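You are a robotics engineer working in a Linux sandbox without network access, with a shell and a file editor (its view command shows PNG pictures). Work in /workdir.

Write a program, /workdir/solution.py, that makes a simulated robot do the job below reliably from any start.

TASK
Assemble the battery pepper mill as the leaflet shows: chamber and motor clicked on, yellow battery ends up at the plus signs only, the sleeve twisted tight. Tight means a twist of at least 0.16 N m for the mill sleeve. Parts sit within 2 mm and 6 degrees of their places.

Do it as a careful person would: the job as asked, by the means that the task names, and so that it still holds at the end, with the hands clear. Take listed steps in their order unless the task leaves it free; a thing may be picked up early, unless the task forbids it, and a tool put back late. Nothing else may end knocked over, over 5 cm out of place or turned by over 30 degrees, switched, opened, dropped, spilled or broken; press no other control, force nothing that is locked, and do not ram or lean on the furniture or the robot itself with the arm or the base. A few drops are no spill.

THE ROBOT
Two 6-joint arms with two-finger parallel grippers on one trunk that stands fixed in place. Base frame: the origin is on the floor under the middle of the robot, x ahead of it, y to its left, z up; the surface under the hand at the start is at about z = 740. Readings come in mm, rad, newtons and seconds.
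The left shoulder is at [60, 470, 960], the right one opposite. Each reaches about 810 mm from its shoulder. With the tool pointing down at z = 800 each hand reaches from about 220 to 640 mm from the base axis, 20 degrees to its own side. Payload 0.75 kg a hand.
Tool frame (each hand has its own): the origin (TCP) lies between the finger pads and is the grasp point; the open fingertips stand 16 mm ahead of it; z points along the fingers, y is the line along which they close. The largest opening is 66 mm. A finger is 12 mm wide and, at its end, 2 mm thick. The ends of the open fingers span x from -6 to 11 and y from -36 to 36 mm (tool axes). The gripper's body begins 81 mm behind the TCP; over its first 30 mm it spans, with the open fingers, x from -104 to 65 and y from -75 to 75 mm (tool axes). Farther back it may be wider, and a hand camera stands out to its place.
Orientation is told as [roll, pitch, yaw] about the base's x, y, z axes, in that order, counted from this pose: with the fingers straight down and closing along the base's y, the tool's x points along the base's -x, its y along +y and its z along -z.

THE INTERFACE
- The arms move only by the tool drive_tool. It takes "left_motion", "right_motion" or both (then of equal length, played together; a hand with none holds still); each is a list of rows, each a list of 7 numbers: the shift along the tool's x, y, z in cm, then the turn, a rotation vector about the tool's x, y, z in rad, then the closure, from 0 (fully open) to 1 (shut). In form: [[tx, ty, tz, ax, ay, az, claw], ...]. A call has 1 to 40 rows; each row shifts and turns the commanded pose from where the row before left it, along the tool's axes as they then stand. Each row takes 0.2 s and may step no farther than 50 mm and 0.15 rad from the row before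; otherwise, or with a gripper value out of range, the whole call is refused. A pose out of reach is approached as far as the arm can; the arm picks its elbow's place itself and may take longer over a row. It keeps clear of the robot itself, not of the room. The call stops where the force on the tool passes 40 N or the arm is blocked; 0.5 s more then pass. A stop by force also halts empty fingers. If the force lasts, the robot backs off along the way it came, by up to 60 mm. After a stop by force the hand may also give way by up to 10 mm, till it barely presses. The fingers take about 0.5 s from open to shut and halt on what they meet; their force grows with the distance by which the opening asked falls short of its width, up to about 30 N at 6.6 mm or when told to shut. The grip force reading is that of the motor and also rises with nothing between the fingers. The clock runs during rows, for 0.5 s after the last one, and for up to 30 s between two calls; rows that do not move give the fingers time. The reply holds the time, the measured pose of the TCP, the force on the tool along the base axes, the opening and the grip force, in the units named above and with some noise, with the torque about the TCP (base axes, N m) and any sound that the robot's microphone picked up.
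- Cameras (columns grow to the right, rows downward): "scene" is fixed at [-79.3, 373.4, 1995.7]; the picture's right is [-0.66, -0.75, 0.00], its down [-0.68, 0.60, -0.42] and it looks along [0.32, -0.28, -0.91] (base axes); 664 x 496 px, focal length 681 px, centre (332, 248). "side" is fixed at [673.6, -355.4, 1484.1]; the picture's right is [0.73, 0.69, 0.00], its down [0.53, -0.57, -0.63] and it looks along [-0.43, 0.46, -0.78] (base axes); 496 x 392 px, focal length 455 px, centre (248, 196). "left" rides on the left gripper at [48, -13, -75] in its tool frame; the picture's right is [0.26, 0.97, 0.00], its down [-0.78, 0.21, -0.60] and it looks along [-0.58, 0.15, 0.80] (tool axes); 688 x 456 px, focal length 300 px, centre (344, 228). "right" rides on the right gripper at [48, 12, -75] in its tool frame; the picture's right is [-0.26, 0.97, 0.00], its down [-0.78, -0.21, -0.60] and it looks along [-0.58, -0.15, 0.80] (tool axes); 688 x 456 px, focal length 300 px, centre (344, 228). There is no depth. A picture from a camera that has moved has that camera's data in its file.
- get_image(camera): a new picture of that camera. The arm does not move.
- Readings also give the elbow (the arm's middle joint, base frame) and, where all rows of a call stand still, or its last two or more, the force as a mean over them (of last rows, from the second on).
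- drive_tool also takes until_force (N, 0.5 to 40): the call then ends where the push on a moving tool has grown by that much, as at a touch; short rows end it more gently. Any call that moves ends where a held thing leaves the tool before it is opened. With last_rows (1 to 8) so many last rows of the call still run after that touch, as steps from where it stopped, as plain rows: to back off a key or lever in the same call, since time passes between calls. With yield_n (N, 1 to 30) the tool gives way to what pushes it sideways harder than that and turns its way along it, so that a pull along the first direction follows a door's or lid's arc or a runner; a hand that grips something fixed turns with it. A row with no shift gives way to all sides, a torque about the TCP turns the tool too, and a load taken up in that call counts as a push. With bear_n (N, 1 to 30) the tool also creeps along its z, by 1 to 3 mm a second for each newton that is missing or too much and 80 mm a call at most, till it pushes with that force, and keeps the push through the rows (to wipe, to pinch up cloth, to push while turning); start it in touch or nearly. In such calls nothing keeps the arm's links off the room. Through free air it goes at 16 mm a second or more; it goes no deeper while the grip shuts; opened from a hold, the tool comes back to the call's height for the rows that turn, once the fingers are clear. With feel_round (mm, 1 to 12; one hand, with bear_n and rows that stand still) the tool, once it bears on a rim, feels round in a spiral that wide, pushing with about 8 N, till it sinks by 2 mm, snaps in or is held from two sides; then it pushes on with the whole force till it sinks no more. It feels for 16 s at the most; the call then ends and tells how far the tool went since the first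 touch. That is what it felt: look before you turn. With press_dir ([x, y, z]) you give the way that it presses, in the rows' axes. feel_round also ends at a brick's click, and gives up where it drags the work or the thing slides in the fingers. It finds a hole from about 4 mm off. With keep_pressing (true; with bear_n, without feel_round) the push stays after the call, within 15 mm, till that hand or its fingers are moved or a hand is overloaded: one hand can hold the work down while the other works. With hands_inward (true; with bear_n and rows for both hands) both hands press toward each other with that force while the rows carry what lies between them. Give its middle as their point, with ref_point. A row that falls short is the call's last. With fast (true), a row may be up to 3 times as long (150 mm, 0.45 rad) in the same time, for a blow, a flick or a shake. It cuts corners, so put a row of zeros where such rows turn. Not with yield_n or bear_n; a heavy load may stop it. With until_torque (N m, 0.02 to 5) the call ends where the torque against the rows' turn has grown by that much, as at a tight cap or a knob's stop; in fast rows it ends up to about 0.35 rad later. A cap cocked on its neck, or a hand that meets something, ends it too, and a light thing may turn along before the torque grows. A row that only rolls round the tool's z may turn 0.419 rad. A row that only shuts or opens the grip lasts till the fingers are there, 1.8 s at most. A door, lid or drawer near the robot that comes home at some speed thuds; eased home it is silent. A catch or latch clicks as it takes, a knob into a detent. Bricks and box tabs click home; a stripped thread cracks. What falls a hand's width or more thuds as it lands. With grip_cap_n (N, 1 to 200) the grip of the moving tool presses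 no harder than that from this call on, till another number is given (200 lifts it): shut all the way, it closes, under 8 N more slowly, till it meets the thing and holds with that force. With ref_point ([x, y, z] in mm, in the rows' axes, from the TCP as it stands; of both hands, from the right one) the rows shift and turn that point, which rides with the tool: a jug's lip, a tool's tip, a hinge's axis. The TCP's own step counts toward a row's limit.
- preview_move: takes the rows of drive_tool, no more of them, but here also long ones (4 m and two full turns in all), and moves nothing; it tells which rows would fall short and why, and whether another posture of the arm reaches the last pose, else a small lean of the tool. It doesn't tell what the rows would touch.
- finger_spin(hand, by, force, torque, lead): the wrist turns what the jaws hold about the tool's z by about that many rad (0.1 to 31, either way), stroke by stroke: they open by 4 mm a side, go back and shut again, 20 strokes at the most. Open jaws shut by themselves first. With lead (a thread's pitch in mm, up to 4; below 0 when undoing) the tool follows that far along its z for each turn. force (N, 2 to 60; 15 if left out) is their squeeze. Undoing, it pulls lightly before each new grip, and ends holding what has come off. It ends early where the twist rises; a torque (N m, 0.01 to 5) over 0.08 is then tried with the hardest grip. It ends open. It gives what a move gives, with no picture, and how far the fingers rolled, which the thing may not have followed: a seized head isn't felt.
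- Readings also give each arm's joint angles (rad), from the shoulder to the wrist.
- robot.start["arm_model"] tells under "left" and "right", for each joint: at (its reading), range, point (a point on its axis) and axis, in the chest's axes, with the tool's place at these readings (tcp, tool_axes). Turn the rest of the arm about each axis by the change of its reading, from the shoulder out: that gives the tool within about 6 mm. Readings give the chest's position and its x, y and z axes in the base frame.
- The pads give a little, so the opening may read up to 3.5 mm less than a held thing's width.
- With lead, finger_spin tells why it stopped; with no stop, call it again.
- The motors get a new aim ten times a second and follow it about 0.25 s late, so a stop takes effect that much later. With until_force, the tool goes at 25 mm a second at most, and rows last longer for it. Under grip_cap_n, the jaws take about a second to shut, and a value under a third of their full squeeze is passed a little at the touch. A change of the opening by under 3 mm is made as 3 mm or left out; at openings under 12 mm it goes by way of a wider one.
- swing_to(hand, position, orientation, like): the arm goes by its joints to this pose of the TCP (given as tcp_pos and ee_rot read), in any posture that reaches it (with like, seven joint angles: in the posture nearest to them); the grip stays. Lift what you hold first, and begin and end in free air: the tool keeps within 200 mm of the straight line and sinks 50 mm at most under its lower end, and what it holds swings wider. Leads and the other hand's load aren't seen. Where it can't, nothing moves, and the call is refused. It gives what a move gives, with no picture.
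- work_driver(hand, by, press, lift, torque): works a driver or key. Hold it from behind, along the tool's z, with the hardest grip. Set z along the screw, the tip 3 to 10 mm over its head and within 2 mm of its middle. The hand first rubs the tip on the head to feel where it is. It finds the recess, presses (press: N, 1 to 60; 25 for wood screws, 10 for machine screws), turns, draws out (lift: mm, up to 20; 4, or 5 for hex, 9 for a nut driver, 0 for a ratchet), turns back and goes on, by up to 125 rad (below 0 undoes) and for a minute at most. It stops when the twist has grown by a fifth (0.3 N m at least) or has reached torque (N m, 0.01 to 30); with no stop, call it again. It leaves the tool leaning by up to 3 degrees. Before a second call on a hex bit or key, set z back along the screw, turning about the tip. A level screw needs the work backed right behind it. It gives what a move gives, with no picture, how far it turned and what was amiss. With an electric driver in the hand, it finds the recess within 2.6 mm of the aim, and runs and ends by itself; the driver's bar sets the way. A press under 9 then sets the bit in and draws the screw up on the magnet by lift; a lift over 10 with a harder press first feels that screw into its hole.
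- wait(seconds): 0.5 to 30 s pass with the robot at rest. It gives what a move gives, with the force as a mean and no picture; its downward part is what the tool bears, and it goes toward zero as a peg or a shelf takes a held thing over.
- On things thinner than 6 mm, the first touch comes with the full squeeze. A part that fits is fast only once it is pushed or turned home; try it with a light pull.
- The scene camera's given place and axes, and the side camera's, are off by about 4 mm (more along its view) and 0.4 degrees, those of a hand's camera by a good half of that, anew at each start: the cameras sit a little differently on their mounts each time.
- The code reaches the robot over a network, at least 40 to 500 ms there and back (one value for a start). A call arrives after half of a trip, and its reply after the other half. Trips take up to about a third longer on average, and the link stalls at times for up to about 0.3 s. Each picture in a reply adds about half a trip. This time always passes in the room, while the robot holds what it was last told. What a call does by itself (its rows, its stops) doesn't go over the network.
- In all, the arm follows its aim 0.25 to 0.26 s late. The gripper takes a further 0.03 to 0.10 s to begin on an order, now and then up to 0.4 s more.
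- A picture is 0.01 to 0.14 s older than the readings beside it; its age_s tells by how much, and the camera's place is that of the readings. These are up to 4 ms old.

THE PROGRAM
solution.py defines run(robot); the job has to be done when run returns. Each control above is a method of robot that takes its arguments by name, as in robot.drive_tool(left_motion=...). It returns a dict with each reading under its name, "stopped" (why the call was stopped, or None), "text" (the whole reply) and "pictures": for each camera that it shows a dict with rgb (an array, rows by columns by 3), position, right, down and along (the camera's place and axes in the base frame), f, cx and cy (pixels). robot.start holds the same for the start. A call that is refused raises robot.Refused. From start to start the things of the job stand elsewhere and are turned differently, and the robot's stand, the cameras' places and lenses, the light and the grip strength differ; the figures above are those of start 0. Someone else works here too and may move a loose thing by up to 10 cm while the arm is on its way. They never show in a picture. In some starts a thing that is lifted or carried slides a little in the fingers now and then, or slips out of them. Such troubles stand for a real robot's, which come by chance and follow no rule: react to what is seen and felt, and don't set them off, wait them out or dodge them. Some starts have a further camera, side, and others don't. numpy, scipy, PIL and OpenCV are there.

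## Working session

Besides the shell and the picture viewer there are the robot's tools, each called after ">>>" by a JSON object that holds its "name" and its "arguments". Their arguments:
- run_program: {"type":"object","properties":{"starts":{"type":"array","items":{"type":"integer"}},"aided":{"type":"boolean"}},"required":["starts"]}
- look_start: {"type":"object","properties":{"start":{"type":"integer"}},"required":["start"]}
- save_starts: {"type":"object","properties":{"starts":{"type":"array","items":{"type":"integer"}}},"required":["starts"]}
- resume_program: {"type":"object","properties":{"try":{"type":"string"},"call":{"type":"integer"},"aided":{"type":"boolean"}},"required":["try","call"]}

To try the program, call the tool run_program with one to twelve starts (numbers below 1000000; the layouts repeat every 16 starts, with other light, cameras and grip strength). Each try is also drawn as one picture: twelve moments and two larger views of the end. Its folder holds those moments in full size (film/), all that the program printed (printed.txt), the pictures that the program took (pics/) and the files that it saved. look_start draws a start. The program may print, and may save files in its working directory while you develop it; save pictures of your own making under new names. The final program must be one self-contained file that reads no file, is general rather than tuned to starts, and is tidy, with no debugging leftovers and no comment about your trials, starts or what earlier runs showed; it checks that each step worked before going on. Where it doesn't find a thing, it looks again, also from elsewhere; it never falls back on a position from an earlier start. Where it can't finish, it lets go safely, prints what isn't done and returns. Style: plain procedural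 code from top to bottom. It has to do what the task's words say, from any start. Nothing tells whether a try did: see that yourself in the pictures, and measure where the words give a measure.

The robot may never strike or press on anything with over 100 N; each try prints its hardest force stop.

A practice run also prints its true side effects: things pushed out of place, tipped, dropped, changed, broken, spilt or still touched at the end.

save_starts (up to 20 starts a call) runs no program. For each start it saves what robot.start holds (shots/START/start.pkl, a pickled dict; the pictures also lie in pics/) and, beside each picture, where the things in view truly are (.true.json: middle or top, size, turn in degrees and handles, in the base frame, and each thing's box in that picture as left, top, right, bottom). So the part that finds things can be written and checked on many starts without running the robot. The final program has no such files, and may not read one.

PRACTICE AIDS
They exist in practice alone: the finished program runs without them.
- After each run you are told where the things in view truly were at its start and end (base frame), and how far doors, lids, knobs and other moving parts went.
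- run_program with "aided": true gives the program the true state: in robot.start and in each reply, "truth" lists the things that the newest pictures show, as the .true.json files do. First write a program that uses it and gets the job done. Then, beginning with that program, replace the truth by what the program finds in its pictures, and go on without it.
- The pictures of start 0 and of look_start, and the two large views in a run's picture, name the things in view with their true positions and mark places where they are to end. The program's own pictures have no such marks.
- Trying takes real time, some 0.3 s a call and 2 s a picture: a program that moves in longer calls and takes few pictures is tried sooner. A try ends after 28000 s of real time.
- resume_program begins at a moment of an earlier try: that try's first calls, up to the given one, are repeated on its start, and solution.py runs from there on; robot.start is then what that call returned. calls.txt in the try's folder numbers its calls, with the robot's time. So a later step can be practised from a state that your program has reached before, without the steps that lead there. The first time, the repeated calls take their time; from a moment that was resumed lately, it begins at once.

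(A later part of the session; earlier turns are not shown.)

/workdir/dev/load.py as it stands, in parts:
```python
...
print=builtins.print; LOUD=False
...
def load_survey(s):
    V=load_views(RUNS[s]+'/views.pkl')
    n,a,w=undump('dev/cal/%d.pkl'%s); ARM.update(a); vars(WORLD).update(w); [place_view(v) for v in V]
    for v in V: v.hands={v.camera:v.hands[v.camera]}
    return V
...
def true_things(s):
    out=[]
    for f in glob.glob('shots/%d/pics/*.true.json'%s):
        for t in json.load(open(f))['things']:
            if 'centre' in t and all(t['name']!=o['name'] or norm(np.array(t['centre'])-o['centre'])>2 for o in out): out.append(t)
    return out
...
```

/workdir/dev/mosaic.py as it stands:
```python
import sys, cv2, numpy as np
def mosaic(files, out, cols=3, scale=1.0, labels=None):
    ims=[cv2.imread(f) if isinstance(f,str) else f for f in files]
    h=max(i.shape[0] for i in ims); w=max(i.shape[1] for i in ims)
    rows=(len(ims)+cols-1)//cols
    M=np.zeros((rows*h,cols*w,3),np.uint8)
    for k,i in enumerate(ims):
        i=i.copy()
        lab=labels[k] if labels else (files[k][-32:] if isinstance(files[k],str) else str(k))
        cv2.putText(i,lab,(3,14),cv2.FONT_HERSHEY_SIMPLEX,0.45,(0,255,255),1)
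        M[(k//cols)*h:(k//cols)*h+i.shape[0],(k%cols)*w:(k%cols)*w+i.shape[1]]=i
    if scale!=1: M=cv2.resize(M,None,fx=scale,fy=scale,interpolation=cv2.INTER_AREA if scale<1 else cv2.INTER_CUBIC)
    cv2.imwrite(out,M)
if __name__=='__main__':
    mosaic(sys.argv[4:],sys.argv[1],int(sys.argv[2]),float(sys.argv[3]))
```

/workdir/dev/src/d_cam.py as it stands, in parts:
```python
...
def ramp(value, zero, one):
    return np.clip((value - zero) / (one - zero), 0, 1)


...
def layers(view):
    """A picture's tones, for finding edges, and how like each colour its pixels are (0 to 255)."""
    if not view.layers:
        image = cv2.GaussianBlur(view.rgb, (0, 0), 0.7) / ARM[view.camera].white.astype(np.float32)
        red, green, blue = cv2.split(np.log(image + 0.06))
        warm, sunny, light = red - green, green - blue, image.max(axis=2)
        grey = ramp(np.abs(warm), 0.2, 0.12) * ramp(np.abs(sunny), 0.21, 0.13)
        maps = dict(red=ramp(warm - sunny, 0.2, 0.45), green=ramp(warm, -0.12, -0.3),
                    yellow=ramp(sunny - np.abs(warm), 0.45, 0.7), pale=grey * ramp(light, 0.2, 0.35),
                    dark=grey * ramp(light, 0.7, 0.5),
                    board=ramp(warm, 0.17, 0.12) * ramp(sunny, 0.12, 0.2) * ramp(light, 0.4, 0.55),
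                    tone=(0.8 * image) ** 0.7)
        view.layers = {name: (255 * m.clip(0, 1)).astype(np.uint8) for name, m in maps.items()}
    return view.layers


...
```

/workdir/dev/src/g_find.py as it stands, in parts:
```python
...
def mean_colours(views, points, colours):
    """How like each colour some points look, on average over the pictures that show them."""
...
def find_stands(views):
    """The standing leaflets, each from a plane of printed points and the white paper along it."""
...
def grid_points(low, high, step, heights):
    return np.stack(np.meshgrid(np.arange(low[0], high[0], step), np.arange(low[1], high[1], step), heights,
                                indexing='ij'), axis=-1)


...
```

```bash
cd /workdir; cat dev/src/g_find.py dev/d1.py dev/load.py
```

```text
# ---------------------------------------------------------------- finding things on the table

AREA_LOW, AREA_HIGH = np.array([160.0, -480.0]), np.array([740.0, 600.0])
CELL = 2.0
STANDING = (FOOT, RING, SHAFT, CHAMBER)


def mean_colours(views, points, colours):
    """How like each colour some points look, on average over the pictures that show them."""
    flat = points.reshape(-1, 3).astype(np.float32)
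    total, count = np.zeros((len(flat), len(colours)), np.float32), np.full(len(flat), len(views) / 30, np.float32)
    for view in views:
        pixels, depth = project(view, flat)
        index = np.flatnonzero(in_picture(view, pixels, depth))
        columns, rows = np.rint(pixels[index]).astype(int).T
        clear = covered_pixels(view, WORLD.stands)[rows, columns] == 0
        total[index[clear]] += np.dstack([layers(view)[c] for c in colours])[rows[clear], columns[clear]]
        count[index[clear]] += 1
    return {c: (total[:, i] / count / 255).reshape(points.shape[:-1]) for i, c in enumerate(colours)}


def find_stands(views):
    """The standing leaflets, each from a plane of printed points and the white paper along it."""
    rng, stands = np.random.default_rng(0), []
    points = WORLD.landmarks[WORLD.landmarks[:, 2] > TABLE + 40]
    WORLD.stands = []
    while len(points) >= 12:
        a, b, c = points[rng.integers(len(points), size=(3, 400))]
        normals = unit(np.cross(b - a, c - a) + 1e-9)
        on_plane = np.abs(normals @ points.T - (normals * a).sum(axis=1, keepdims=True)) < 3
        on_plane &= (np.abs(np.abs(normals[:, 2:]) - 0.4) < 0.3)
        printed = points[on_plane[on_plane.sum(axis=1).argmax()]]
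        if len(printed) < 12 or np.ptp(printed[:, 2]) < 60:
            break
        centre = np.median(printed, axis=0)
        normal = np.linalg.svd(printed - printed.mean(axis=0), full_matrices=False)[2][2]
        normal *= np.sign(normal[2])
        across = unit(np.cross(UP, normal))
        rising = np.cross(normal, across) / np.cross(normal, across)[2]
        base = centre - normal * np.dot(centre - printed.mean(axis=0), normal) + (TABLE - centre[2]) * rising
        spots = np.arange(-450.0, 450.0, 5)
        paper = mean_colours(views, base + spots[:, None, None] * across
                             + np.arange(8.0, 40, 4)[:, None] * rising, ['pale'])['pale'].mean(axis=1) > 0.45
        known = np.percentile((printed - base) @ across, [3, 97])
        runs = ndimage.label(ndimage.binary_closing(paper | ((spots > known[0]) & (spots < known[1])), np.ones(7)))[0]
        ends = spots[runs == runs[np.abs(spots - known.mean()).argmin()]][[0, -1]] + [-5, 5]
        ridge = max(printed[:, 2].max() + 15 - TABLE, 265) * rising
        stands.append(hull([base + end * across + step for end in ends
                            for step in (-10 * rising, ridge, ridge * [2, 2, 0] - 10 * UP)]))
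        points = points[solid_distance(stands[-1], points) > 15]
    WORLD.stands = stands


def cells(points):
    """Indices into the height map."""
    index = np.clip((points[..., :2] - AREA_LOW) / CELL + 0.5, 0, np.array(WORLD.floor.shape) - 1).astype(int)
    return index[..., 0], index[..., 1]


def grid_points(low, high, step, heights):
    return np.stack(np.meshgrid(np.arange(low[0], high[0], step), np.arange(low[1], high[1], step), heights,
                                indexing='ij'), axis=-1)


def find_boards(views):
    """The height map of the table with the boards on it."""
    wood = mean_colours(views, grid_points(AREA_LOW, AREA_HIGH, CELL, [BOARD])[:, :, 0], ['board'])['board']
    wood = cv2.morphologyEx(cv2.morphologyEx((wood > 0.4).astype(np.uint8), cv2.MORPH_CLOSE, np.ones((5, 5))),
                            cv2.MORPH_OPEN, np.ones((7, 7)))
    boards = np.zeros_like(wood)
    for outline in cv2.findContours(wood, cv2.RETR_EXTERNAL, cv2.CHAIN_APPROX_SIMPLE)[0]:
        box = cv2.boxPoints(cv2.minAreaRect(outline))
        filled = cv2.contourArea(outline) > 0.7 * cv2.contourArea(box)
        if cv2.contourArea(outline) * CELL ** 2 > 80 * 80:
            cv2.fillPoly(boards, [np.rint(box).astype(np.int32) if filled else outline], 1)
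    WORLD.floor = np.where(cv2.dilate(boards, np.ones((3, 3))) > 0, BOARD, TABLE)


def cradle(battery):
    """The four posts that a battery lies between."""
    along, across = battery.rot[:, 2], np.cross(UP, battery.rot[:, 2])
    return [hull([middle(battery) + a * i * along + b * j * across + c * UP
                  for a in (13, 18.5) for b in (7.5, 13) for c in (-9, 2)]) for i in (1, -1) for j in (1, -1)]


def colour_volume(views, low, high, voxel):
    points = grid_points(low, high, voxel, TABLE + voxel * np.arange(0.5, 24 if voxel > 5 else 20))
    return Record(points=points, voxel=voxel,
                  colours=mean_colours(views, points, ['red', 'green', 'yellow', 'pale', 'dark']))


def take_out(volume, part):
    """Removes the colour that a known part accounts for."""
    local = (volume.points - part.pos) @ part.rot
    within = ((np.hypot(local[..., 0], local[..., 1]) < part.shape.radius + 4)
              & (np.abs(local[..., 2] - part.shape.height / 2) < part.shape.height / 2 + 4))
    for colour in volume.colours.values():
        colour[within] = 0


def upright_to(axes):
    """Rotations that take the z axis to these directions."""
    return about(2, np.arctan2(axes[..., 1], axes[..., 0])) @ about(1, np.arccos(axes[..., 2].clip(-1, 1)))


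def resting_height(shape, axes):
    """How high a part's middle lies over its lowest point."""
    rise = axes[..., 2, None]
    return (shape.corners[:, 0] * np.sqrt(1 - rise.clip(-1, 1) ** 2)
            - (shape.corners[:, 1] - shape.height / 2) * rise).max(axis=-1)


def colour_guesses(shape, volume, count):
    """Likely resting poses of a part: its colours have to fill it and to end at its surface."""
    rng = np.random.default_rng(0)
    cloud = rng.uniform(-1, 1, (40000, 3)) * (np.array([shape.radius, shape.radius, shape.height / 2]) + 12)
    heights = cloud[:, 2] + shape.height / 2
    gaps = shape_distance(shape, np.c_[cloud[:, :2], heights])
    outside = np.abs(cloud[:, 2]) > shape.height / 2
    outside |= norm(cloud[:, :2]) > shape.radius * (shape is not SHAFT)
    fields = [np.maximum.reduce([volume.colours[c] for c in zone[0]]) for zone in shape.zones]
    either = np.maximum.reduce(fields)
    insides = [cloud[(gaps < 0) & (heights > low) & (heights < high)][:40] for _, low, high in shape.zones]
    shell = cloud[outside & (gaps > 5) & (gaps < 12)][:60]

    def rest(centres, axes, floors):
        return np.c_[centres[:, :2], floors + resting_height(shape, axes)]

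    def scores(centres, axes, floors):
        start, turns = rest(centres, axes, floors)[:, None] - volume.points[0, 0, 0], upright_to(axes)

        def values(field, points):
            index = np.rint((start + points @ turns.transpose(0, 2, 1)) / volume.voxel).astype(int)
            return field[tuple(np.clip(index, 0, np.array(field.shape) - 1).transpose(2, 0, 1))]
        return (np.mean([values(*zone).mean(axis=1) for zone in zip(fields, insides)], axis=0)
                - 0.8 * np.sqrt((values(either, shell) ** 2).mean(axis=1)))

    size = max(2, int(1.3 * shape.radius / volume.voxel))
    peaks = ndimage.uniform_filter(either, size)[:, :, 1:int(45 / volume.voxel)].max(axis=2)
    peaks -= 0.8 * ndimage.grey_opening(peaks, 2 * size + 5)
    peaks = np.where(peaks == ndimage.maximum_filter(peaks, size), peaks, -1).ravel()
    seeds = volume.points[:, :, 0].reshape(-1, 3)[np.argsort(-peaks)[:30]]
    lying = [heading(a) for a in np.arange(12) * np.pi / 6]
    axes = np.array([UP, -UP] + lying + [unit(UP + 0.45 * way) for way in lying[::3]])
    centres, axes = np.repeat(seeds, len(axes), axis=0), np.tile(axes, (len(seeds), 1))
    floors, upright = WORLD.floor[cells(centres)] - 1, np.abs(axes[:, 2]) > 0.99
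    value = scores(centres, axes, floors)
    for step in 0.94 ** np.arange(36):
        tried = (centres + step * (2 + shape.height / 10) * rng.normal(size=centres.shape),
                 unit(axes + 0.14 * step * rng.normal(size=axes.shape) * [1, 1, 0.3] * ~upright[:, None]),
                 np.clip(floors + 4 * step * rng.normal(size=len(floors)), TABLE - 1, BOARD))
        gain = scores(*tried)
        better = gain > value
        for kept, new in zip((centres, axes, floors, value), tried + (gain,)):
            kept[better] = new[better]
    centres, guesses = rest(centres, axes, floors), []
    rank = value + 0.08 * (axes[:, 2] > 0.99) * (shape in STANDING)
    while len(guesses) < count and rank.max() > 0.05:
        i = rank.argmax()
        guesses.append(new_part(shape, centres[i] - axes[i] * shape.height / 2, upright_to(axes[i])))
        guesses[-1].colour = value[i]
        near = norm(centres - centres[i]) < 10 + shape.height / 4
        rank[near] -= np.where(axes[near] @ axes[i] > 0.93, 1, 0.04)
    return guesses


def best_views(part, views, others, count=8):
    """The pictures that show most of a part, and from nearest."""
    cloud = middle(part) + 0.6 * part.shape.radius * np.vstack([np.eye(3), -np.eye(3)])
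    worth = [visible(view, cloud, others).mean() / norm(view.pos - middle(part)) for view in views]
    return [views[i] for i in np.argsort(worth)[::-1][:count] if worth[i] > 0]


def flipped(part):
    rot = part.rot @ about(0, np.pi)
    return new_part(part.shape, middle(part) - rot[:, 2] * part.shape.height / 2, rot)


def lowest_height(part):
    return middle(part)[2] - resting_height(part.shape, part.rot[:, 2])


def candidates(shape, volume, views, known):
    """Matches for a part that is not among the known ones, the likeliest first."""
    found = []
    for guess in colour_guesses(shape, volume, 12 if shape in (RING, SHAFT, CHAMBER) else 4):
        near, swing = best_views(guess, views, known), 3.0 / max(shape.height / 2, shape.radius + 5)
        if not near:
            continue
        fit_part(guess, near, 2.5, swing, known)
        twins = [guess]
        if guess.score > 0.15 and shape is not BATTERY:
            twins.append(flipped(guess))
            for twin in twins:
                fit_part(twin, near, 2.5, swing, known)
        part = max(twins, key=lambda twin: twin.score * twin.support ** 0.5)
        part.worth = part.score * min(part.support / 150, 1) + 0.2 * guess.colour
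        print('DEV guess', shape.name, middle(part), part.rot[:, 2], '%.2f %.2f %d' % (part.score, guess.colour, part.support), [(round(t.score, 2), t.support) for t in twins])  # DEV
        if TABLE - 4 < lowest_height(part) < BOARD + 4:
            found.append(part)
    return sorted(found, key=lambda part: -part.worth)


exec(open('dev/load.py').read())
LOG=[]
def print(*a): LOG.append(' '.join(str(x) for x in a).replace('np.float64','').replace('np.int64','').replace('np.float32',''))
for s in map(int,sys.argv[1:]):
    V=load_survey(s); TP=undump('dev/cal/w%d.pkl'%s)[0]; t=time.time(); off=np.median([middle(p)-p.true for p in TP if p.score>.3],0)
    find_stands(V); find_boards(V); vols=[colour_volume(V,AREA_LOW,AREA_HIGH,x) for x in (3.5,7)]; t1=time.time()-t
    known=[]; out='L%d st%d t%.0f '%(s,len(WORLD.stands),t1); bad=[]
    for k in [SLEEVE,FOOT,MOTOR]+[BATTERY]*4+[RING,CHAMBER,SHAFT]:
        LOG.clear(); C=candidates(k,vols[k in (SLEEVE,FOOT,MOTOR)],V,known); T=[p.true+off for p in TP if p.shape is k]
        if not C: out+=k.name+' NONE '; bad+=LOG[:5]; continue
        P=C[0]; [take_out(v,P) for v in vols]; known.append(P); err=lambda P:min(norm(middle(P)-x) for x in T); e=err(P)
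        out+='|%s %.0f %.2f/%.2f %.0f'%(k.name[-3:],e,P.worth,max([c.worth for c in C if err(c)>10],default=0),np.degrees(np.arccos(P.rot[2,2])))
        if e>6: bad+=[l for l in LOG][:0]+['%s true %s nearest guess %s'%(k.name,T[0].round(),[(round(err(c)),round(c.worth,2)) for c in sorted(C,key=err)[:2]]), 'took %s'%middle(P).round()]
    builtins.print(out,'t%.0f'%(time.time()-t),flush=True); [builtins.print('    ',l) for l in bad]
    dump('dev/cal/f%d'%s,(known,WORLD.floor,WORLD.stands))
import glob,sys,json
sys.path.insert(0,'dev')
for _f in sorted(glob.glob('dev/src/[a-z]_*.py')): exec(compile(open(_f).read(),_f,'exec'))
from mosaic import mosaic
print=builtins.print; LOUD=False
def load_views(f):
    a,V=undump(f); ARM.update(a); [set_calibration(h,np.r_[x.offset,np.zeros(18),x.mount]) for h,x in a.items() if not hasattr(x,'base')]; V=[v for v in V if v.camera in HANDS]
    for v in V:
        v.layers={}
        if not hasattr(v,'hands'): v.hands={v.camera:(v.tool_pos,v.tool_rot,v.width)}; v.reads={v.camera:v.read}; v.widths={v.camera:v.width}
    return V
def overlay(v,parts,focus=None,n=420,zoom=1.5,g=0.75,size=None):
    focus=focus or parts[0]; p,R=world_pose(focus,v); c,d=project(v,p+R[:,2]*focus.shape.height/2)
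    r=(size or zoom*np.hypot(focus.shape.radius,focus.shape.height/2))/max(d,50)*v.f
    M=np.array([[2*r/n,0,c[0]-r],[0,2*r/n,c[1]-r]])
    im=cv2.warpAffine(v.rgb[...,::-1],M,(n,n),flags=cv2.INTER_CUBIC|cv2.WARP_INVERSE_MAP)
    im=np.clip((im/255.)**g*270,0,255).astype(np.uint8)
    for part in parts:
        p,R=world_pose(part,v); P,W,N=model_edges(part.shape,(v.pos-p)@R,max(d,50)/v.f*r/20)[:3]; P=P@R.T+p; Q=P+0.6*N@R.T
        k=~behind_grippers(v,Q)
        for o in parts: k&=~behind_part(o,v,Q)
        for x in (project(v,P[k])[0]-c+r)*n/(2*r):
            if np.abs(x).max()<3000: cv2.circle(im,(int(x[0]*8),int(x[1]*8)),8,(255,255,0) if part is focus else (255,0,255),-1,cv2.LINE_AA,3)
    return im
RUNS={int(f.split('start')[-1])%16:f for f in glob.glob('runs/006_start*')+glob.glob('runs/009_start*')}
def load_survey(s):
    V=load_views(RUNS[s]+'/views.pkl')
    n,a,w=undump('dev/cal/%d.pkl'%s); ARM.update(a); vars(WORLD).update(w); [place_view(v) for v in V]
    for v in V: v.hands={v.camera:v.hands[v.camera]}
    return V
def truth(s):
    out={}
    for f in glob.glob('shots/%d/pics/*.true.json'%s):
        d=json.load(open(f)); d=d if isinstance(d,list) else d.get('things',d)
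        for t in d:
            k=[k for k in ('foot','ring','shaft','chamber','motor','sleeve','leaflet') if t['name'].endswith(k) or t['name']==k+' unit'] or (['battery'] if t['name']=='battery' else [])
            m=t.get('centre')
            if k and all(norm(np.array(m)-x)>2 for x in out.get(k[0],[])): out.setdefault(k[0],[]).append(np.array(m,float))
    return out
SHAPES={s.name:s for s in (FOOT,RING,SHAFT,CHAMBER,MOTOR,BATTERY,SLEEVE)}

def true_things(s):
    out=[]
    for f in glob.glob('shots/%d/pics/*.true.json'%s):
        for t in json.load(open(f))['things']:
            if 'centre' in t and all(t['name']!=o['name'] or norm(np.array(t['centre'])-o['centre'])>2 for o in out): out.append(t)
    return out
NAMES={'mill foot':FOOT,'burr ring':RING,'burr shaft':SHAFT,'pepper chamber':CHAMBER,'motor unit':MOTOR,'battery':BATTERY,'mill sleeve':SLEEVE}
def true_parts(s):
    out=[]
    for t in true_things(s):
        if t['name'] in NAMES:
            sh=NAMES[t['name']]; ax=heading(np.radians(t['yaw']+90),np.radians(90-t['tilt']))
            out.append(new_part(sh,np.array(t['centre'])-ax*sh.height/2,upright_to(ax))); out[-1].true=np.array(t['centre']); out[-1].t=t
    return out
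```

```bash
cd /workdir; cat dev/src/h_plan.py dev/src/i_look.py dev/src/j_grip.py dev/src/z_dev.py dev/build.py dev/h.py
```

```text
# ---------------------------------------------------------------- keeping clear of things

TRUNK = hull([(x, y, z) for x in (-200, 130) for y in (-560, 560) for z in (500, 930)])
LINK = convex([(-30, -40, 40, -40, 40), (330, -40, 40, -40, 40)], 400)
TRAVEL_GAP = 20.0


def arm_solids(hand, q):
    """A hand and its forearm as convex solids, each with the frame that it is given in."""
    _, joints, pos, rot = chain(hand, q)
    solids = [(solid, pos, rot) for solid in BODY]
    for side in (1, -1):
        solids += [(solid, pos + side * ARM[hand].width / 2 * rot[:, 1], rot * [1, side, 1]) for solid in FINGER]
    for start, end in (joints[1:3], joints[2:4]):
        solids.append((LINK, start, upright_to(unit(end - start))))
    return solids


def clearance(hand, q, width=None, load=None, ignore=(), other=None, aloft=False):
    """The smallest gap between an arm and anything else, for each of some postures.

    The load is the part in the hand, if it is to count; other is the posture of the other arm.
    Aloft, the gap to the table counts for less, so that ways lead high over whatever lies there.
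    """
    q, width = np.atleast_2d(q), ARM[hand].width if width is None else width
    finger = np.concatenate([solid.skin for solid in FINGER + [PAD]]) + [0, width / 2, 0]
    local = [finger, finger * [1, -1, 1]] + [solid.skin for solid in BODY]
    local = np.concatenate(local + ([load.pos + load.shape.skin @ load.rot.T] if load else []))
    _, joints, pos, rot = chain(hand, q)
    forearm = joints[:, 2, None] + np.linspace(0, 1, 8)[:, None] * (joints[:, 3] - joints[:, 2])[:, None]
    points = np.concatenate([pos[:, None] + local @ rot.transpose(0, 2, 1), forearm], axis=1).astype(np.float32)
    padding = np.r_[ramp(local[:, 2], -20, -70) * 6, np.full(8, 42.0)]
    gap = (points[..., 2] - WORLD.floor[cells(points)] - padding) * (0.3 if aloft else 1) + padding
    partner = OTHER[hand]
    things = [(solid, np.zeros(3), np.eye(3)) for solid in WORLD.stands + WORLD.posts + [TRUNK]]
    things += arm_solids(partner, posture(partner) if other is None else other)
    things += [(part.shape, *world_pose(part)) for part in WORLD.parts if part.hand != hand and part not in ignore]
    low, high = points.min(axis=1) - 70, points.max(axis=1) + 70
    for thing, origin, axes in things:
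        round_part = hasattr(thing, 'field')
        corners = origin + (thing.skin if round_part else thing.corners) @ axes.T
        near = np.all((low < corners.max(axis=0)) & (high > corners.min(axis=0)), axis=1)
        distance = shape_distance if round_part else solid_distance
        gap[near] = np.minimum(gap[near], distance(thing, (points[near] - origin) @ axes))
    return (gap - padding).min(axis=1)


def sweep(a, b):
    """About how far the gripper's parts go between two postures."""
    return norm((b - a) * [500, 500, 450, 250, 300, 110])


def plan_path(hand, goal):
    """Postures to pass through on the way to the goal: two random trees, grown until they meet, or None."""
    ends, load = np.array([posture(hand), goal]), ARM[hand].held
    end_gaps = clearance(hand, ends, load=load, aloft=True)

    def free_share(a, b):
        line = np.linspace(a, b, int(sweep(a, b) / 14) + 2)
        needed = (end_gaps - 1.5 + 0.06 * sweep(line[:, None], ends)).min(axis=1).clip(max=TRAVEL_GAP)
        for first in range(0, len(line), 24):
            blocked = clearance(hand, line[first:first + 24], load=load, aloft=True) < needed[first:first + 24]
            if blocked.any():
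                return max(first + blocked.argmax() - 2, 0) / (len(line) - 1)
        return 1.0

    def grow(tree, target):
        branch = min(tree, key=lambda b: sweep(b[-1], target))
        share = free_share(branch[-1], target)
        if share > 0:
            tree.append(branch + [branch[-1] + share * (target - branch[-1])])
        return share

    rng, trees = np.random.default_rng(int(WORLD.reply['t'])), [[[ends[0]]], [[ends[1]]]]
    if free_share(*ends) == 1:
        return [goal]
    for attempt in range(300):
        side = attempt % 2
        target = ends[side] + rng.random() * (ends[1 - side] - ends[side]) * (attempt % 4 > 1)
        target = target + (0.3 + attempt / 100) * rng.normal([0, -0.7, 0, 0, 0, 0], [0.5, 0.4, 0.5, 0.5, 0.5, 0.5])
        if grow(trees[side], target.clip(JOINT_LOW, JOINT_HIGH)) and grow(trees[1 - side], trees[side][-1][-1]) == 1:
            path, short = trees[0][-1] + trees[1][-1][-2::-1], [ends[0]]
            while len(path) > 1:
                skip = next((i for i in range(len(path) - 1, 1, -1) if free_share(path[0], path[i]) == 1), 1)
                path = path[skip:]
                short.append(path[0])
            return short[1:]
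    return None


def take_path(hand, path):
    for via in path:
        stopped = follow(hand, [via])
        if stopped:
            raise Trouble(f'the {hand} hand was stopped on its way: {stopped}')
    print('DEV arrived', hand, len(path), (tool_pose(hand)[0] - forward(hand, path[-1])[0]).round(1), np.degrees(norm(turn_vector(tool_pose(hand)[1] @ forward(hand, path[-1])[1].T))).round(1), (1000 * (posture(hand) - path[-1])).round(), path[-1], ARM[hand].slack / PLAY) if LOUD > 1 else 0  # DEV


def travel(hand, goal):
    """Takes an arm to a posture through free air."""
    path = plan_path(hand, goal)
    if not path:
        raise Trouble(f'there is no free way for the {hand} hand')
    take_path(hand, path)


def parked(hand):
    return mirrored_posture(hand, PARKING)


def park(hand):
    if sweep(posture(hand), parked(hand)) > 40:
        travel(hand, parked(hand))


def line_to(hand, pos, rot, spacing=12.0):
    """Postures along the straight line from the tool's present pose to this one."""
    q, (start, axes), path = posture(hand), tool_pose(hand), []
    swing = turn_vector(rot @ axes.T)
    for share in np.linspace(0, 1, int(max(norm(pos - start), 150 * norm(swing)) / spacing) + 2)[1:]:
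        q = posture_near(hand, start + share * (pos - start), turn(share * swing) @ axes, q)
        path.append(q)
    return path


def shift_hand(hand, shift):
    """A straight move that keeps the tool's orientation."""
    pos, rot = tool_pose(hand)
    stopped = follow(hand, line_to(hand, pos + shift, rot), fine=True)
    if stopped:
        raise Trouble(f'the {hand} hand was stopped: {stopped}')


def glide(hand, pos, rot, point, way):
    """Advances a point of the tool along a line to its place in this pose, in short, corrected steps.

    Tells how far short of it the tool has stayed; that is little unless something blocks it.
    """
    goal, lag = pos + rot @ point, 0.0
    for _ in range(80):
        miss = pose_error(hand, pos, rot, point)[0]
        left = miss @ way
        aside = miss - left * way
        print('DEV glide', round(left, 1), aside.round(1), round(lag, 1), ARM[hand].force, (ARM[hand].slack / PLAY).round(1)) if LOUD > 1 else 0  # DEV
        if left < 0.4 or lag > 4.5:
            break
        step = min(left, np.clip(left / 4, 2.0, 8.0))
        aim = goal - (left - step) * way - 0.3 * aside
        if follow(hand, [posture_near(hand, aim - rot @ point, rot, posture(hand))], fine=True):
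            break
        gained = left - pose_error(hand, pos, rot, point)[0] @ way
        lag = lag + step - gained if gained < 0.4 * step else 0.0
    return pose_error(hand, pos, rot, point)[0] @ way


# ---------------------------------------------------------------- looking closely

def camera_postures(hand, target, distances):
    """Postures from which a hand's camera sees a point beyond its fingertips."""
    distance, *angles = np.reshape(np.meshgrid(distances, np.arange(0, 360, 20), (0, 15, 30, 50, 70, 90),
                                               (0, 180, 90, -90)), (4, -1))
    rot, (place, axes) = tool_axes(*np.radians(angles)), camera_mount(hand)
    aim = place + distance[:, None] * (axes @ unit(np.array([0, -0.3, 1])))
    q = inverse(hand, target - np.einsum('nij,nj->ni', rot, aim), rot)
    return q[leeway(q) > 0.08]


def planned_view(hand, q):
    """Where a picture in this posture would be taken from."""
    (pos, rot), (place, axes), partner = forward(hand, q), camera_mount(hand, ARM[hand].mount), OTHER[hand]
    hands = {hand: (pos, rot, ARM[hand].width), partner: (*tool_pose(partner), ARM[partner].width)}
    return Record(camera=hand, pos=pos + rot @ place, rot=rot @ axes, hands=hands, f=300.0,
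                  centre=np.array([344, 228]), rgb=np.empty((456, 688, 0)))


def information(eyes, target):
    """How well pictures from these places fix a point, in each direction."""
    sight = eyes - target
    across = np.eye(3) - 0.95 * unit(sight)[..., :, None] * unit(sight)[..., None, :]
    return across * (150 / norm(sight)[..., None, None]) ** 1.5


def look_at(hand, points, views=(), ignore=(), distance=130.0, others=(None,), steepest=1.0):
    """A picture of some points, from where it adds most to the views at hand; None if there is no such place.

    The parts to ignore hide nothing. The arm stays clear of the other one in each of the other postures.
    """
    target, parts = points.mean(axis=0), [part for part in WORLD.parts if part not in ignore]
    if ARM[hand].width < FULL_OPENING - 3 and not ARM[hand].held:
        set_opening(hand, FULL_OPENING)
    known = 0.03 * np.eye(3) + sum(information(view.pos, target) * visible(view, points, parts).mean()
                                   for view in views)
    q = camera_postures(hand, target, distance * np.array([1, 1.3, 1.7, 2.3]))
    pos, rot = forward(hand, q)
    eyes = pos + rot @ camera_mount(hand)[0]
    gains = information(eyes, target)
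    costs = sweep(q, posture(hand)) / 2500 + 6 * (unit(eyes - target)[:, 2] - steepest).clip(min=0)
    hopes, choices = np.log(np.linalg.det(known + gains)) - costs, []
    for i in np.argsort(-hopes):
        if len(choices) > 2 and hopes[i] < max(choices)[0]:
            break
        if all(clearance(hand, q[i], load=ARM[hand].held, other=other)[0] > 22 for other in others):
            share = visible(planned_view(hand, q[i]), points, parts).mean()
            if share > 0.3:
                choices.append((np.log(np.linalg.det(known + share ** 2 * gains[i])) - costs[i], i))
    for _, i in sorted(choices, reverse=True)[:3]:
        path = plan_path(hand, q[i])
        if path:
            take_path(hand, path)
            return steady_look(hand)
    return None


def steady_look(hand):
    take_readings(WORLD.robot.wait(seconds=0.5))
    return look(hand)


def skin_points(part):
    pos, rot = world_pose(part)
    return pos + part.shape.skin[::len(part.shape.skin) // 30 + 1] @ rot.T


def inspect(hand, part, count, views=()):
    """Takes more close pictures of a part."""
    views = list(views)
    for _ in range(count):
        view = look_at(hand, skin_points(part), views, [part], 110 + 0.5 * part.shape.height, steepest=0.9)
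        views += [view] if view else []
    return views


# ---------------------------------------------------------------- choosing a grip

# For each part: the heights at which it may be held, how far ahead of the TCP its axis then lies, its width.
GRIPS = {FOOT: ((20,), 5, 52), RING: ((13,), 11.5, 26), SHAFT: ((35.5,), 11, 11), CHAMBER: ((35,), 5, 52),
         MOTOR: ((62, 80), 4, 45.6), BATTERY: ((25, 28), 11.8, 14), SLEEVE: ((85, 105), 4, 52)}
AZIMUTHS = np.radians(np.arange(0, 360, 10))


def opening_for(shape):
    return min(GRIPS[shape][2] + 16, FULL_OPENING)


def grips(shape):
    """The ways to hold a part, each as the part's pose in the tool frame.

    The lean is 0 where the fingers come from over the part's top, along its axis.
    """
    heights, reach, _ = GRIPS[shape]
    result = []
    for lean, roll, height in itertools.product(np.radians(np.arange(0, 181, 15)), (0, np.pi), heights):
        rot = tool_axes(0.0, np.pi / 2 - lean, roll)
        grip = new_part(shape, [0, 0, reach] - height * rot[2], rot.T)
        skin = grip.pos + shape.skin @ grip.rot.T
        grip.lean, grip.depth = lean, FINGERTIP - skin[np.abs(skin[:, 0]) < 20, 2].min()
        if min(solid_distance(solid, skin).min() for solid in BODY) > 8 and (lean > 0 or roll == 0):
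            result.append(grip)
    return result


def tool_poses(grip, pos, rot, azimuths):
    """Poses of the tool that go with a grip and the part's pose, turned about the part's axis."""
    axes = rot @ about(2, azimuths) @ grip.rot.T
    return pos - axes @ grip.pos, axes


def ease(hand, pos, rot, shifts):
    """How comfortably (up to 1) the arm takes tool poses and these shifts from them, and the postures."""
    q = np.array([inverse(hand, pos + shift, rot) for shift in [0] + shifts])
    comfort = np.minimum(ramp(leeway(q), 0.03, 0.3), ramp(q[..., 2], 0.45, 1.0)).min(axis=0)
    return np.where(np.abs(q - q[0]).max(axis=(0, 2)) < 0.9, comfort, 0), q


def pick_options(hand, part, grip):
    """For each azimuth: how good it is to pick a part up with this grip (0: not at all), and the postures."""
    pos, rot = tool_poses(grip, part.pos, part.rot, AZIMUTHS)
    value, q = ease(hand, pos, rot, [-(grip.depth + 24) * rot[..., 2], 40 * UP])
    value *= ramp(-rot[:, 2, 2], 0, 0.5) * (1 - ramp(np.abs(rot[:, 2, 1]), 0.1, 0.7))
    good, width, other = value > 0, opening_for(part.shape), parked(OTHER[hand])
    if good.any():
        gaps = [clearance(hand, p[good], width, ignore=[part], other=other) for p in (q[0], (q[0] + q[1]) / 2, q[1])]
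        value[good] *= np.sqrt(np.minimum.reduce([ramp(gaps[0], 1, 8), ramp(gaps[1], 3, 10), ramp(gaps[2], 8, 18)]))
    return value, q


def place_options(hand, part, grip, seat):
    """For each azimuth: how good it is to bring a part to a seat with this grip, and the postures."""
    pos, rot = tool_poses(grip, seat.pos + seat.release * UP, seat.rot, AZIMUTHS)
    value, q = ease(hand, pos, rot, [(seat.hover - seat.release) * UP, -(grip.depth + 20) * rot[..., 2]])
    good, width, other = value > 0, GRIPS[part.shape][2] + 5, parked(OTHER[hand])
    if good.any():
        gaps = [clearance(hand, p[good], width, ignore=[part], other=other) for p in q]
        value[good] *= np.sqrt(np.minimum.reduce([ramp(gaps[0], 0.5, 6), ramp(gaps[1], 8, 18), ramp(gaps[2], 5, 15)]))
    return value, q


def best_grip(part, seat, hands=HANDS):
    """The best way to take a part to its seat in one go: (value, hand, grip)."""
    best = (0.0, None, None)
    for hand, grip in itertools.product(hands, grips(part.shape)):
        value = pick_options(hand, part, grip)[0].max() * (1 - 0.1 * grip.lean)
        if value > best[0]:
            value *= place_options(hand, part, grip, seat)[0].max()
            best = max(best, (value, hand, grip), key=lambda choice: choice[0])
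    return best


# ---------------------------------------------------------------- the mill

# For each part: the height of its lower end over the foot's, and the heights over that at which it first
# has to be in line, at which it meets its opening, and to which it has to come while it is held.
SEATS = {RING: (25, 16, 16, 11), SHAFT: (25, 16, 16, 0), CHAMBER: (33, 50, 8, 0), MOTOR: (71, 12, 7, 0),
         BATTERY: (146, 52, 30, 20), SLEEVE: (82, 116, 94, 0)}


def seat_for(shape, well=0, foot=None):
    """Where a part belongs on the mill."""
    foot = foot or WORLD.mill[0]
    height, clear, entry, release = SEATS[shape]
    pos = foot.pos + height * foot.rot[:, 2]
    if shape is BATTERY:
        motor = next((part for part in WORLD.mill if part.shape is MOTOR), foot)
        pos = pos + motor.rot @ (WELLS[well] * [1, 1, 0])
    rot = foot.rot @ about(0, np.pi * (well > 1))
    pos = pos + (well > 1) * shape.height * foot.rot[:, 2]
    return Record(pos=pos, rot=rot, hover=clear + 25, entry=entry, release=release, well=well)


# ---------------------------------------------------------------- dev helpers
import pickle, time, base64, zlib
np.set_printoptions(precision=2, suppress=True, linewidth=200)
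import builtins, traceback
def print(*a, **k):
    with open('log.txt', 'a') as f: builtins.print(*a, file=f)
class Spy:
    def __init__(self, robot, n=0):
        self.robot = robot; self.start = robot.start; self.Refused = robot.Refused; self.n = n; self.truth = robot.start.get('truth')
    def __getattr__(self, name):
        def call(**kw):
            r = getattr(self.robot, name)(**kw); self.n += 1
            if name == 'get_image' and r.get('truth'): self.truth = r['truth']
            if name != 'get_image':
                std = ('stops so far', 't:', 'left_', 'right_', 'chest', 'left joints', 'right joints', 'truth')
                extra = [l for l in r['text'].split('\n') if not l.startswith(std)]
                if extra: print('   #%d %s %s: %s' % (self.n, name, {k: v for k, v in kw.items() if 'motion' not in k}, ' | '.join(extra)[:600]))
            return r
        return call
VIEWS = []
def slim(v):
    return Record(**{k: x for k, x in vars(v).items() if k in ('camera','rgb','f','centre','pos','rot','given_pos','given_rot','reads','widths','hands','tag','n')}, layers={})
def checkpoint(name):
    w = {k: v for k, v in vars(WORLD).items() if k not in ('robot', 'reply', 'views')}
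    dump('ck_' + name, (WORLD.robot.n, ARM, w)); print('CHECKPOINT', name, 'call', WORLD.robot.n, 't', WORLD.reply['t'])
def restore(robot, blob):
    n, arms, w = undump(zlib.decompress(base64.b64decode(blob)))
    ARM.update(arms); [vars(a).setdefault('slack', np.zeros(6)) for a in ARM.values()]; vars(WORLD).update(w); WORLD.robot = Spy(robot, n); WORLD.views = []
    take_readings(robot.start if 't' in robot.start else WORLD.robot.wait(seconds=0.5))
_look = look
def look(camera):
    v = _look(camera); v.n = WORLD.robot.n; VIEWS.append(v); return v
def dump_views(name='views'):
    dump(name, (ARM, [slim(v) for v in VIEWS]))

class Pk(pickle.Pickler):
    def persistent_id(self,o):
        if o is Record: return 'Record'
        if isinstance(o,Record) and hasattr(o,'field'): return 'S'+o.name
class Unpk(pickle.Unpickler):
    def persistent_load(self,k):
        return Record if k=='Record' else {s.name:s for s in (FOOT,RING,SHAFT,CHAMBER,MOTOR,BATTERY,SLEEVE)}[k[1:]]
    def find_class(self,m,n):
        return Record if n=='SimpleNamespace' else super().find_class(m,n)
def dump(name,obj):
    with open(name+'.pkl','wb') as f: Pk(f).dump(obj)
def undump(f):
    import io
    return Unpk(open(f,'rb') if isinstance(f,str) else io.BytesIO(f)).load()
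LOUD=True
import sys,glob,base64,zlib,os
# usage: build.py experiment.py [checkpoint.pkl]   |   build.py final
src=''.join(open(f).read() for f in sorted(glob.glob('dev/src/[a-y]_*.py')))
if sys.argv[1]=='final':
    src=''.join(l for l in src.splitlines(True) if not l.rstrip().endswith('# DEV'))
else:
    src+=open('dev/src/z_dev.py').read()
    if len(sys.argv)>2: src+='BLOB=%r\n'%base64.b64encode(zlib.compress(open(sys.argv[2],'rb').read())).decode()
    src+=open('dev/h.py').read()+open(sys.argv[1]).read()
compile(src,'solution.py','exec')
open('solution.py','w').write(src.rstrip()+'\n')
def T(az,dip,roll): return tool_axes(*np.radians([az,dip,roll]))
def go(h,p,R,fine=0,**k):
    p=np.array(p,float); q=inverse(h,p,R)
    if np.isnan(q).any(): print('NO IK',h,p); return
    s=follow(h,[q],**k)
    if fine: print('settled',settle(h,p,R,fine))
    return s
def snap(c,tag):
    v=look(c); v.tag=tag; print('pic',len(VIEWS)-1,c,tag,v.n); return v
def grip(h,w,**k):
    set_opening(h,w,**k); print('grip',w,ARM[h].width,WORLD.reply[h+'_gripper_force'],WORLD.reply['t'])
```

View /workdir/start0/pics/000_side.png

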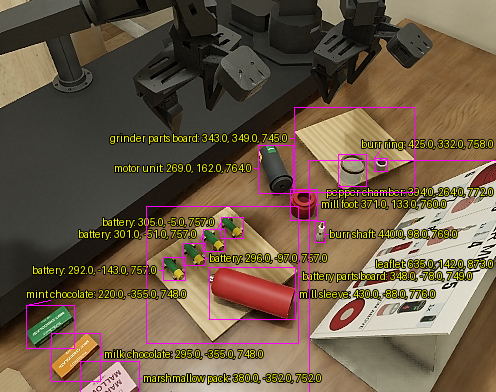

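```bash
cd /workdir; cat dev/e3.py; cat dev/mosaic.py; python3 - <<'E'
exec(open('dev/load.py').read())
for t in true_things(0): print({k:v for k,v in t.items() if k!='box'})
E
```

```text
def run(robot):
    start_arms(Spy(robot))
    follow('right',[mirrored_posture('right',PARKING)])
    views=[]
    for hand in HANDS:
        for pose in SURVEY:
            q=mirrored_posture(hand,pose); follow(hand,[q],rest=1); views.append(look(hand))
        follow(hand,[mirrored_posture(hand,PARKING)])
    t=time.time(); print(calibrate(views),time.time()-t)
    for h in HANDS: print(h,np.degrees(ARM[h].offset),ARM[h].mount[:3],np.degrees(ARM[h].mount[3:]),ARM[h].white)
    dump_views()
    take_readings(WORLD.robot.wait(seconds=0.5)); checkpoint('cal')
import sys, cv2, numpy as np
def mosaic(files, out, cols=3, scale=1.0, labels=None):
    ims=[cv2.imread(f) if isinstance(f,str) else f for f in files]
    h=max(i.shape[0] for i in ims); w=max(i.shape[1] for i in ims)
    rows=(len(ims)+cols-1)//cols
    M=np.zeros((rows*h,cols*w,3),np.uint8)
    for k,i in enumerate(ims):
        i=i.copy()
        lab=labels[k] if labels else (files[k][-32:] if isinstance(files[k],str) else str(k))
        cv2.putText(i,lab,(3,14),cv2.FONT_HERSHEY_SIMPLEX,0.45,(0,255,255),1)
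        M[(k//cols)*h:(k//cols)*h+i.shape[0],(k%cols)*w:(k%cols)*w+i.shape[1]]=i
    if scale!=1: M=cv2.resize(M,None,fx=scale,fy=scale,interpolation=cv2.INTER_AREA if scale<1 else cv2.INTER_CUBIC)
    cv2.imwrite(out,M)
if __name__=='__main__':
    mosaic(sys.argv[4:],sys.argv[1],int(sys.argv[2]),float(sys.argv[3]))
{'name': 'mill foot', 'centre': [371.0, 133.0, 760.0], 'size': [52.0, 52.0, 41.0], 'yaw': -82.0, 'tilt': 0, 'foot_top_z': [740.0, 781.0]}
{'name': 'burr ring', 'centre': [425.0, 332.0, 758.0], 'size': [26.0, 26.0, 16.0], 'yaw': 138.0, 'tilt': 0, 'foot_top_z': [750.0, 766.0]}
{'name': 'burr shaft', 'centre': [440.0, 98.0, 769.0], 'size': [16.0, 16.0, 58.0], 'yaw': -61.0, 'tilt': 0, 'foot_top_z': [740.0, 798.0]}
{'name': 'battery', 'centre': [305.0, -5.0, 757.0], 'size': [14.0, 14.0, 50.0], 'yaw': -95.0, 'tilt': 90, 'foot_top_z': [749.0, 765.0]}
{'name': 'battery', 'centre': [301.0, -51.0, 757.0], 'size': [14.0, 14.0, 50.0], 'yaw': -95.0, 'tilt': 90, 'foot_top_z': [749.0, 765.0]}
{'name': 'battery', 'centre': [296.0, -97.0, 757.0], 'size': [14.0, 14.0, 50.0], 'yaw': -95.0, 'tilt': 90, 'foot_top_z': [749.0, 765.0]}
{'name': 'battery', 'centre': [292.0, -143.0, 757.0], 'size': [14.0, 14.0, 50.0], 'yaw': -95.0, 'tilt': 90, 'foot_top_z': [749.0, 765.0]}
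{'name': 'pepper chamber', 'centre': [394.0, 264.0, 772.0], 'size': [52.0, 52.0, 45.0], 'yaw': -75.0, 'tilt': 0, 'foot_top_z': [750.0, 795.0]}
{'name': 'motor unit', 'centre': [269.0, 162.0, 764.0], 'size': [52.0, 52.0, 105.0], 'yaw': 60.0, 'tilt': 92, 'foot_top_z': [727.0, 802.0]}
{'name': 'mill sleeve', 'centre': [430.0, -88.0, 776.0], 'size': [52.0, 52.0, 146.0], 'yaw': -155.0, 'tilt': 90, 'foot_top_z': [750.0, 802.0]}
{'name': 'grinder parts board', 'centre': [343.0, 349.0, 745.0], 'size': [190.0, 200.0, 10.0], 'yaw': -109.0, 'tilt': 0, 'foot_top_z': [740.0, 750.0]}
{'name': 'battery parts board', 'centre': [348.0, -78.0, 749.0], 'size': [200.0, 200.0, 19.0], 'yaw': -95.0, 'tilt': 0, 'foot_top_z': [740.0, 759.0]}
{'name': 'leaflet', 'centre': [635.0, 142.0, 873.0], 'size': [420.0, 193.0, 265.0], 'yaw': -87.0, 'tilt': 0, 'foot_top_z': [740.0, 1005.0]}
{'name': 'milk chocolate', 'centre': [295.0, -355.0, 748.0], 'size': [70.0, 30.0, 16.0], 'yaw': -87.0, 'tilt': 0, 'foot_top_z': [740.0, 756.0]}
{'name': 'mint chocolate', 'centre': [220.0, -355.0, 748.0], 'size': [70.0, 30.0, 16.0], 'yaw': -93.0, 'tilt': 0, 'foot_top_z': [740.0, 756.0]}
{'name': 'marshmallow pack', 'centre': [380.0, -352.0, 752.0], 'size': [75.0, 52.0, 24.0], 'yaw': -94.0, 'tilt': 0, 'foot_top_z': [740.0, 764.0]}
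```

```bash
cd /workdir; python3 - <<'E'
import re
p='dev/src/d_cam.py'; s=open(p).read()
s=s.replace("""        maps = dict(red=ramp""","""        tone, cool = (0.8 * image) ** 0.7, cv2.GaussianBlur(blue - red, (0, 0), 1)
        slope = np.hypot(*(cv2.Sobel(tone, -1, *order) for order in ((1, 0), (0, 1)))).max(axis=2)
        busy = ramp(cv2.GaussianBlur(cv2.dilate(slope, np.ones((3, 3))), (0, 0), 1.5), 0.1, 0.35)
        fine = ramp(cv2.morphologyEx(cool, cv2.MORPH_TOPHAT, np.ones((31, 31))), 0.07, 0.2)
        maps = dict(red=ramp""")
s=s.replace("""                    tone=(0.8 * image) ** 0.7)""","""                    steel=fine * busy * ramp(np.abs(cool), 0.45, 0.25), busy=busy, tone=tone)""")
open(p,'w').write(s)
E
cat > /tmp/v1.py <<'E'
exec(open('dev/load.py').read())
ims=[]
for s in map(int,sys.argv[1:]):
    V=load_survey(s); find_stands(V)
    pts=grid_points(np.array([200.,-220]),np.array([680.,520]),2.0,[752,760,770,785,793])
    m=mean_colours(V,pts,['steel','busy','dark'])
    im=np.dstack([m['steel'].max(2),m['steel'].max(2),m['dark'].max(2)*0.8])
    ims.append((im[::-1,::-1]*255).clip(0,255).astype(np.uint8))
mosaic(ims,'dev/m1.png',3,labels=sys.argv[1:])
E
python3 /tmp/v1.py 8 11 2 13 14 10
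```

```text
(no output)
```

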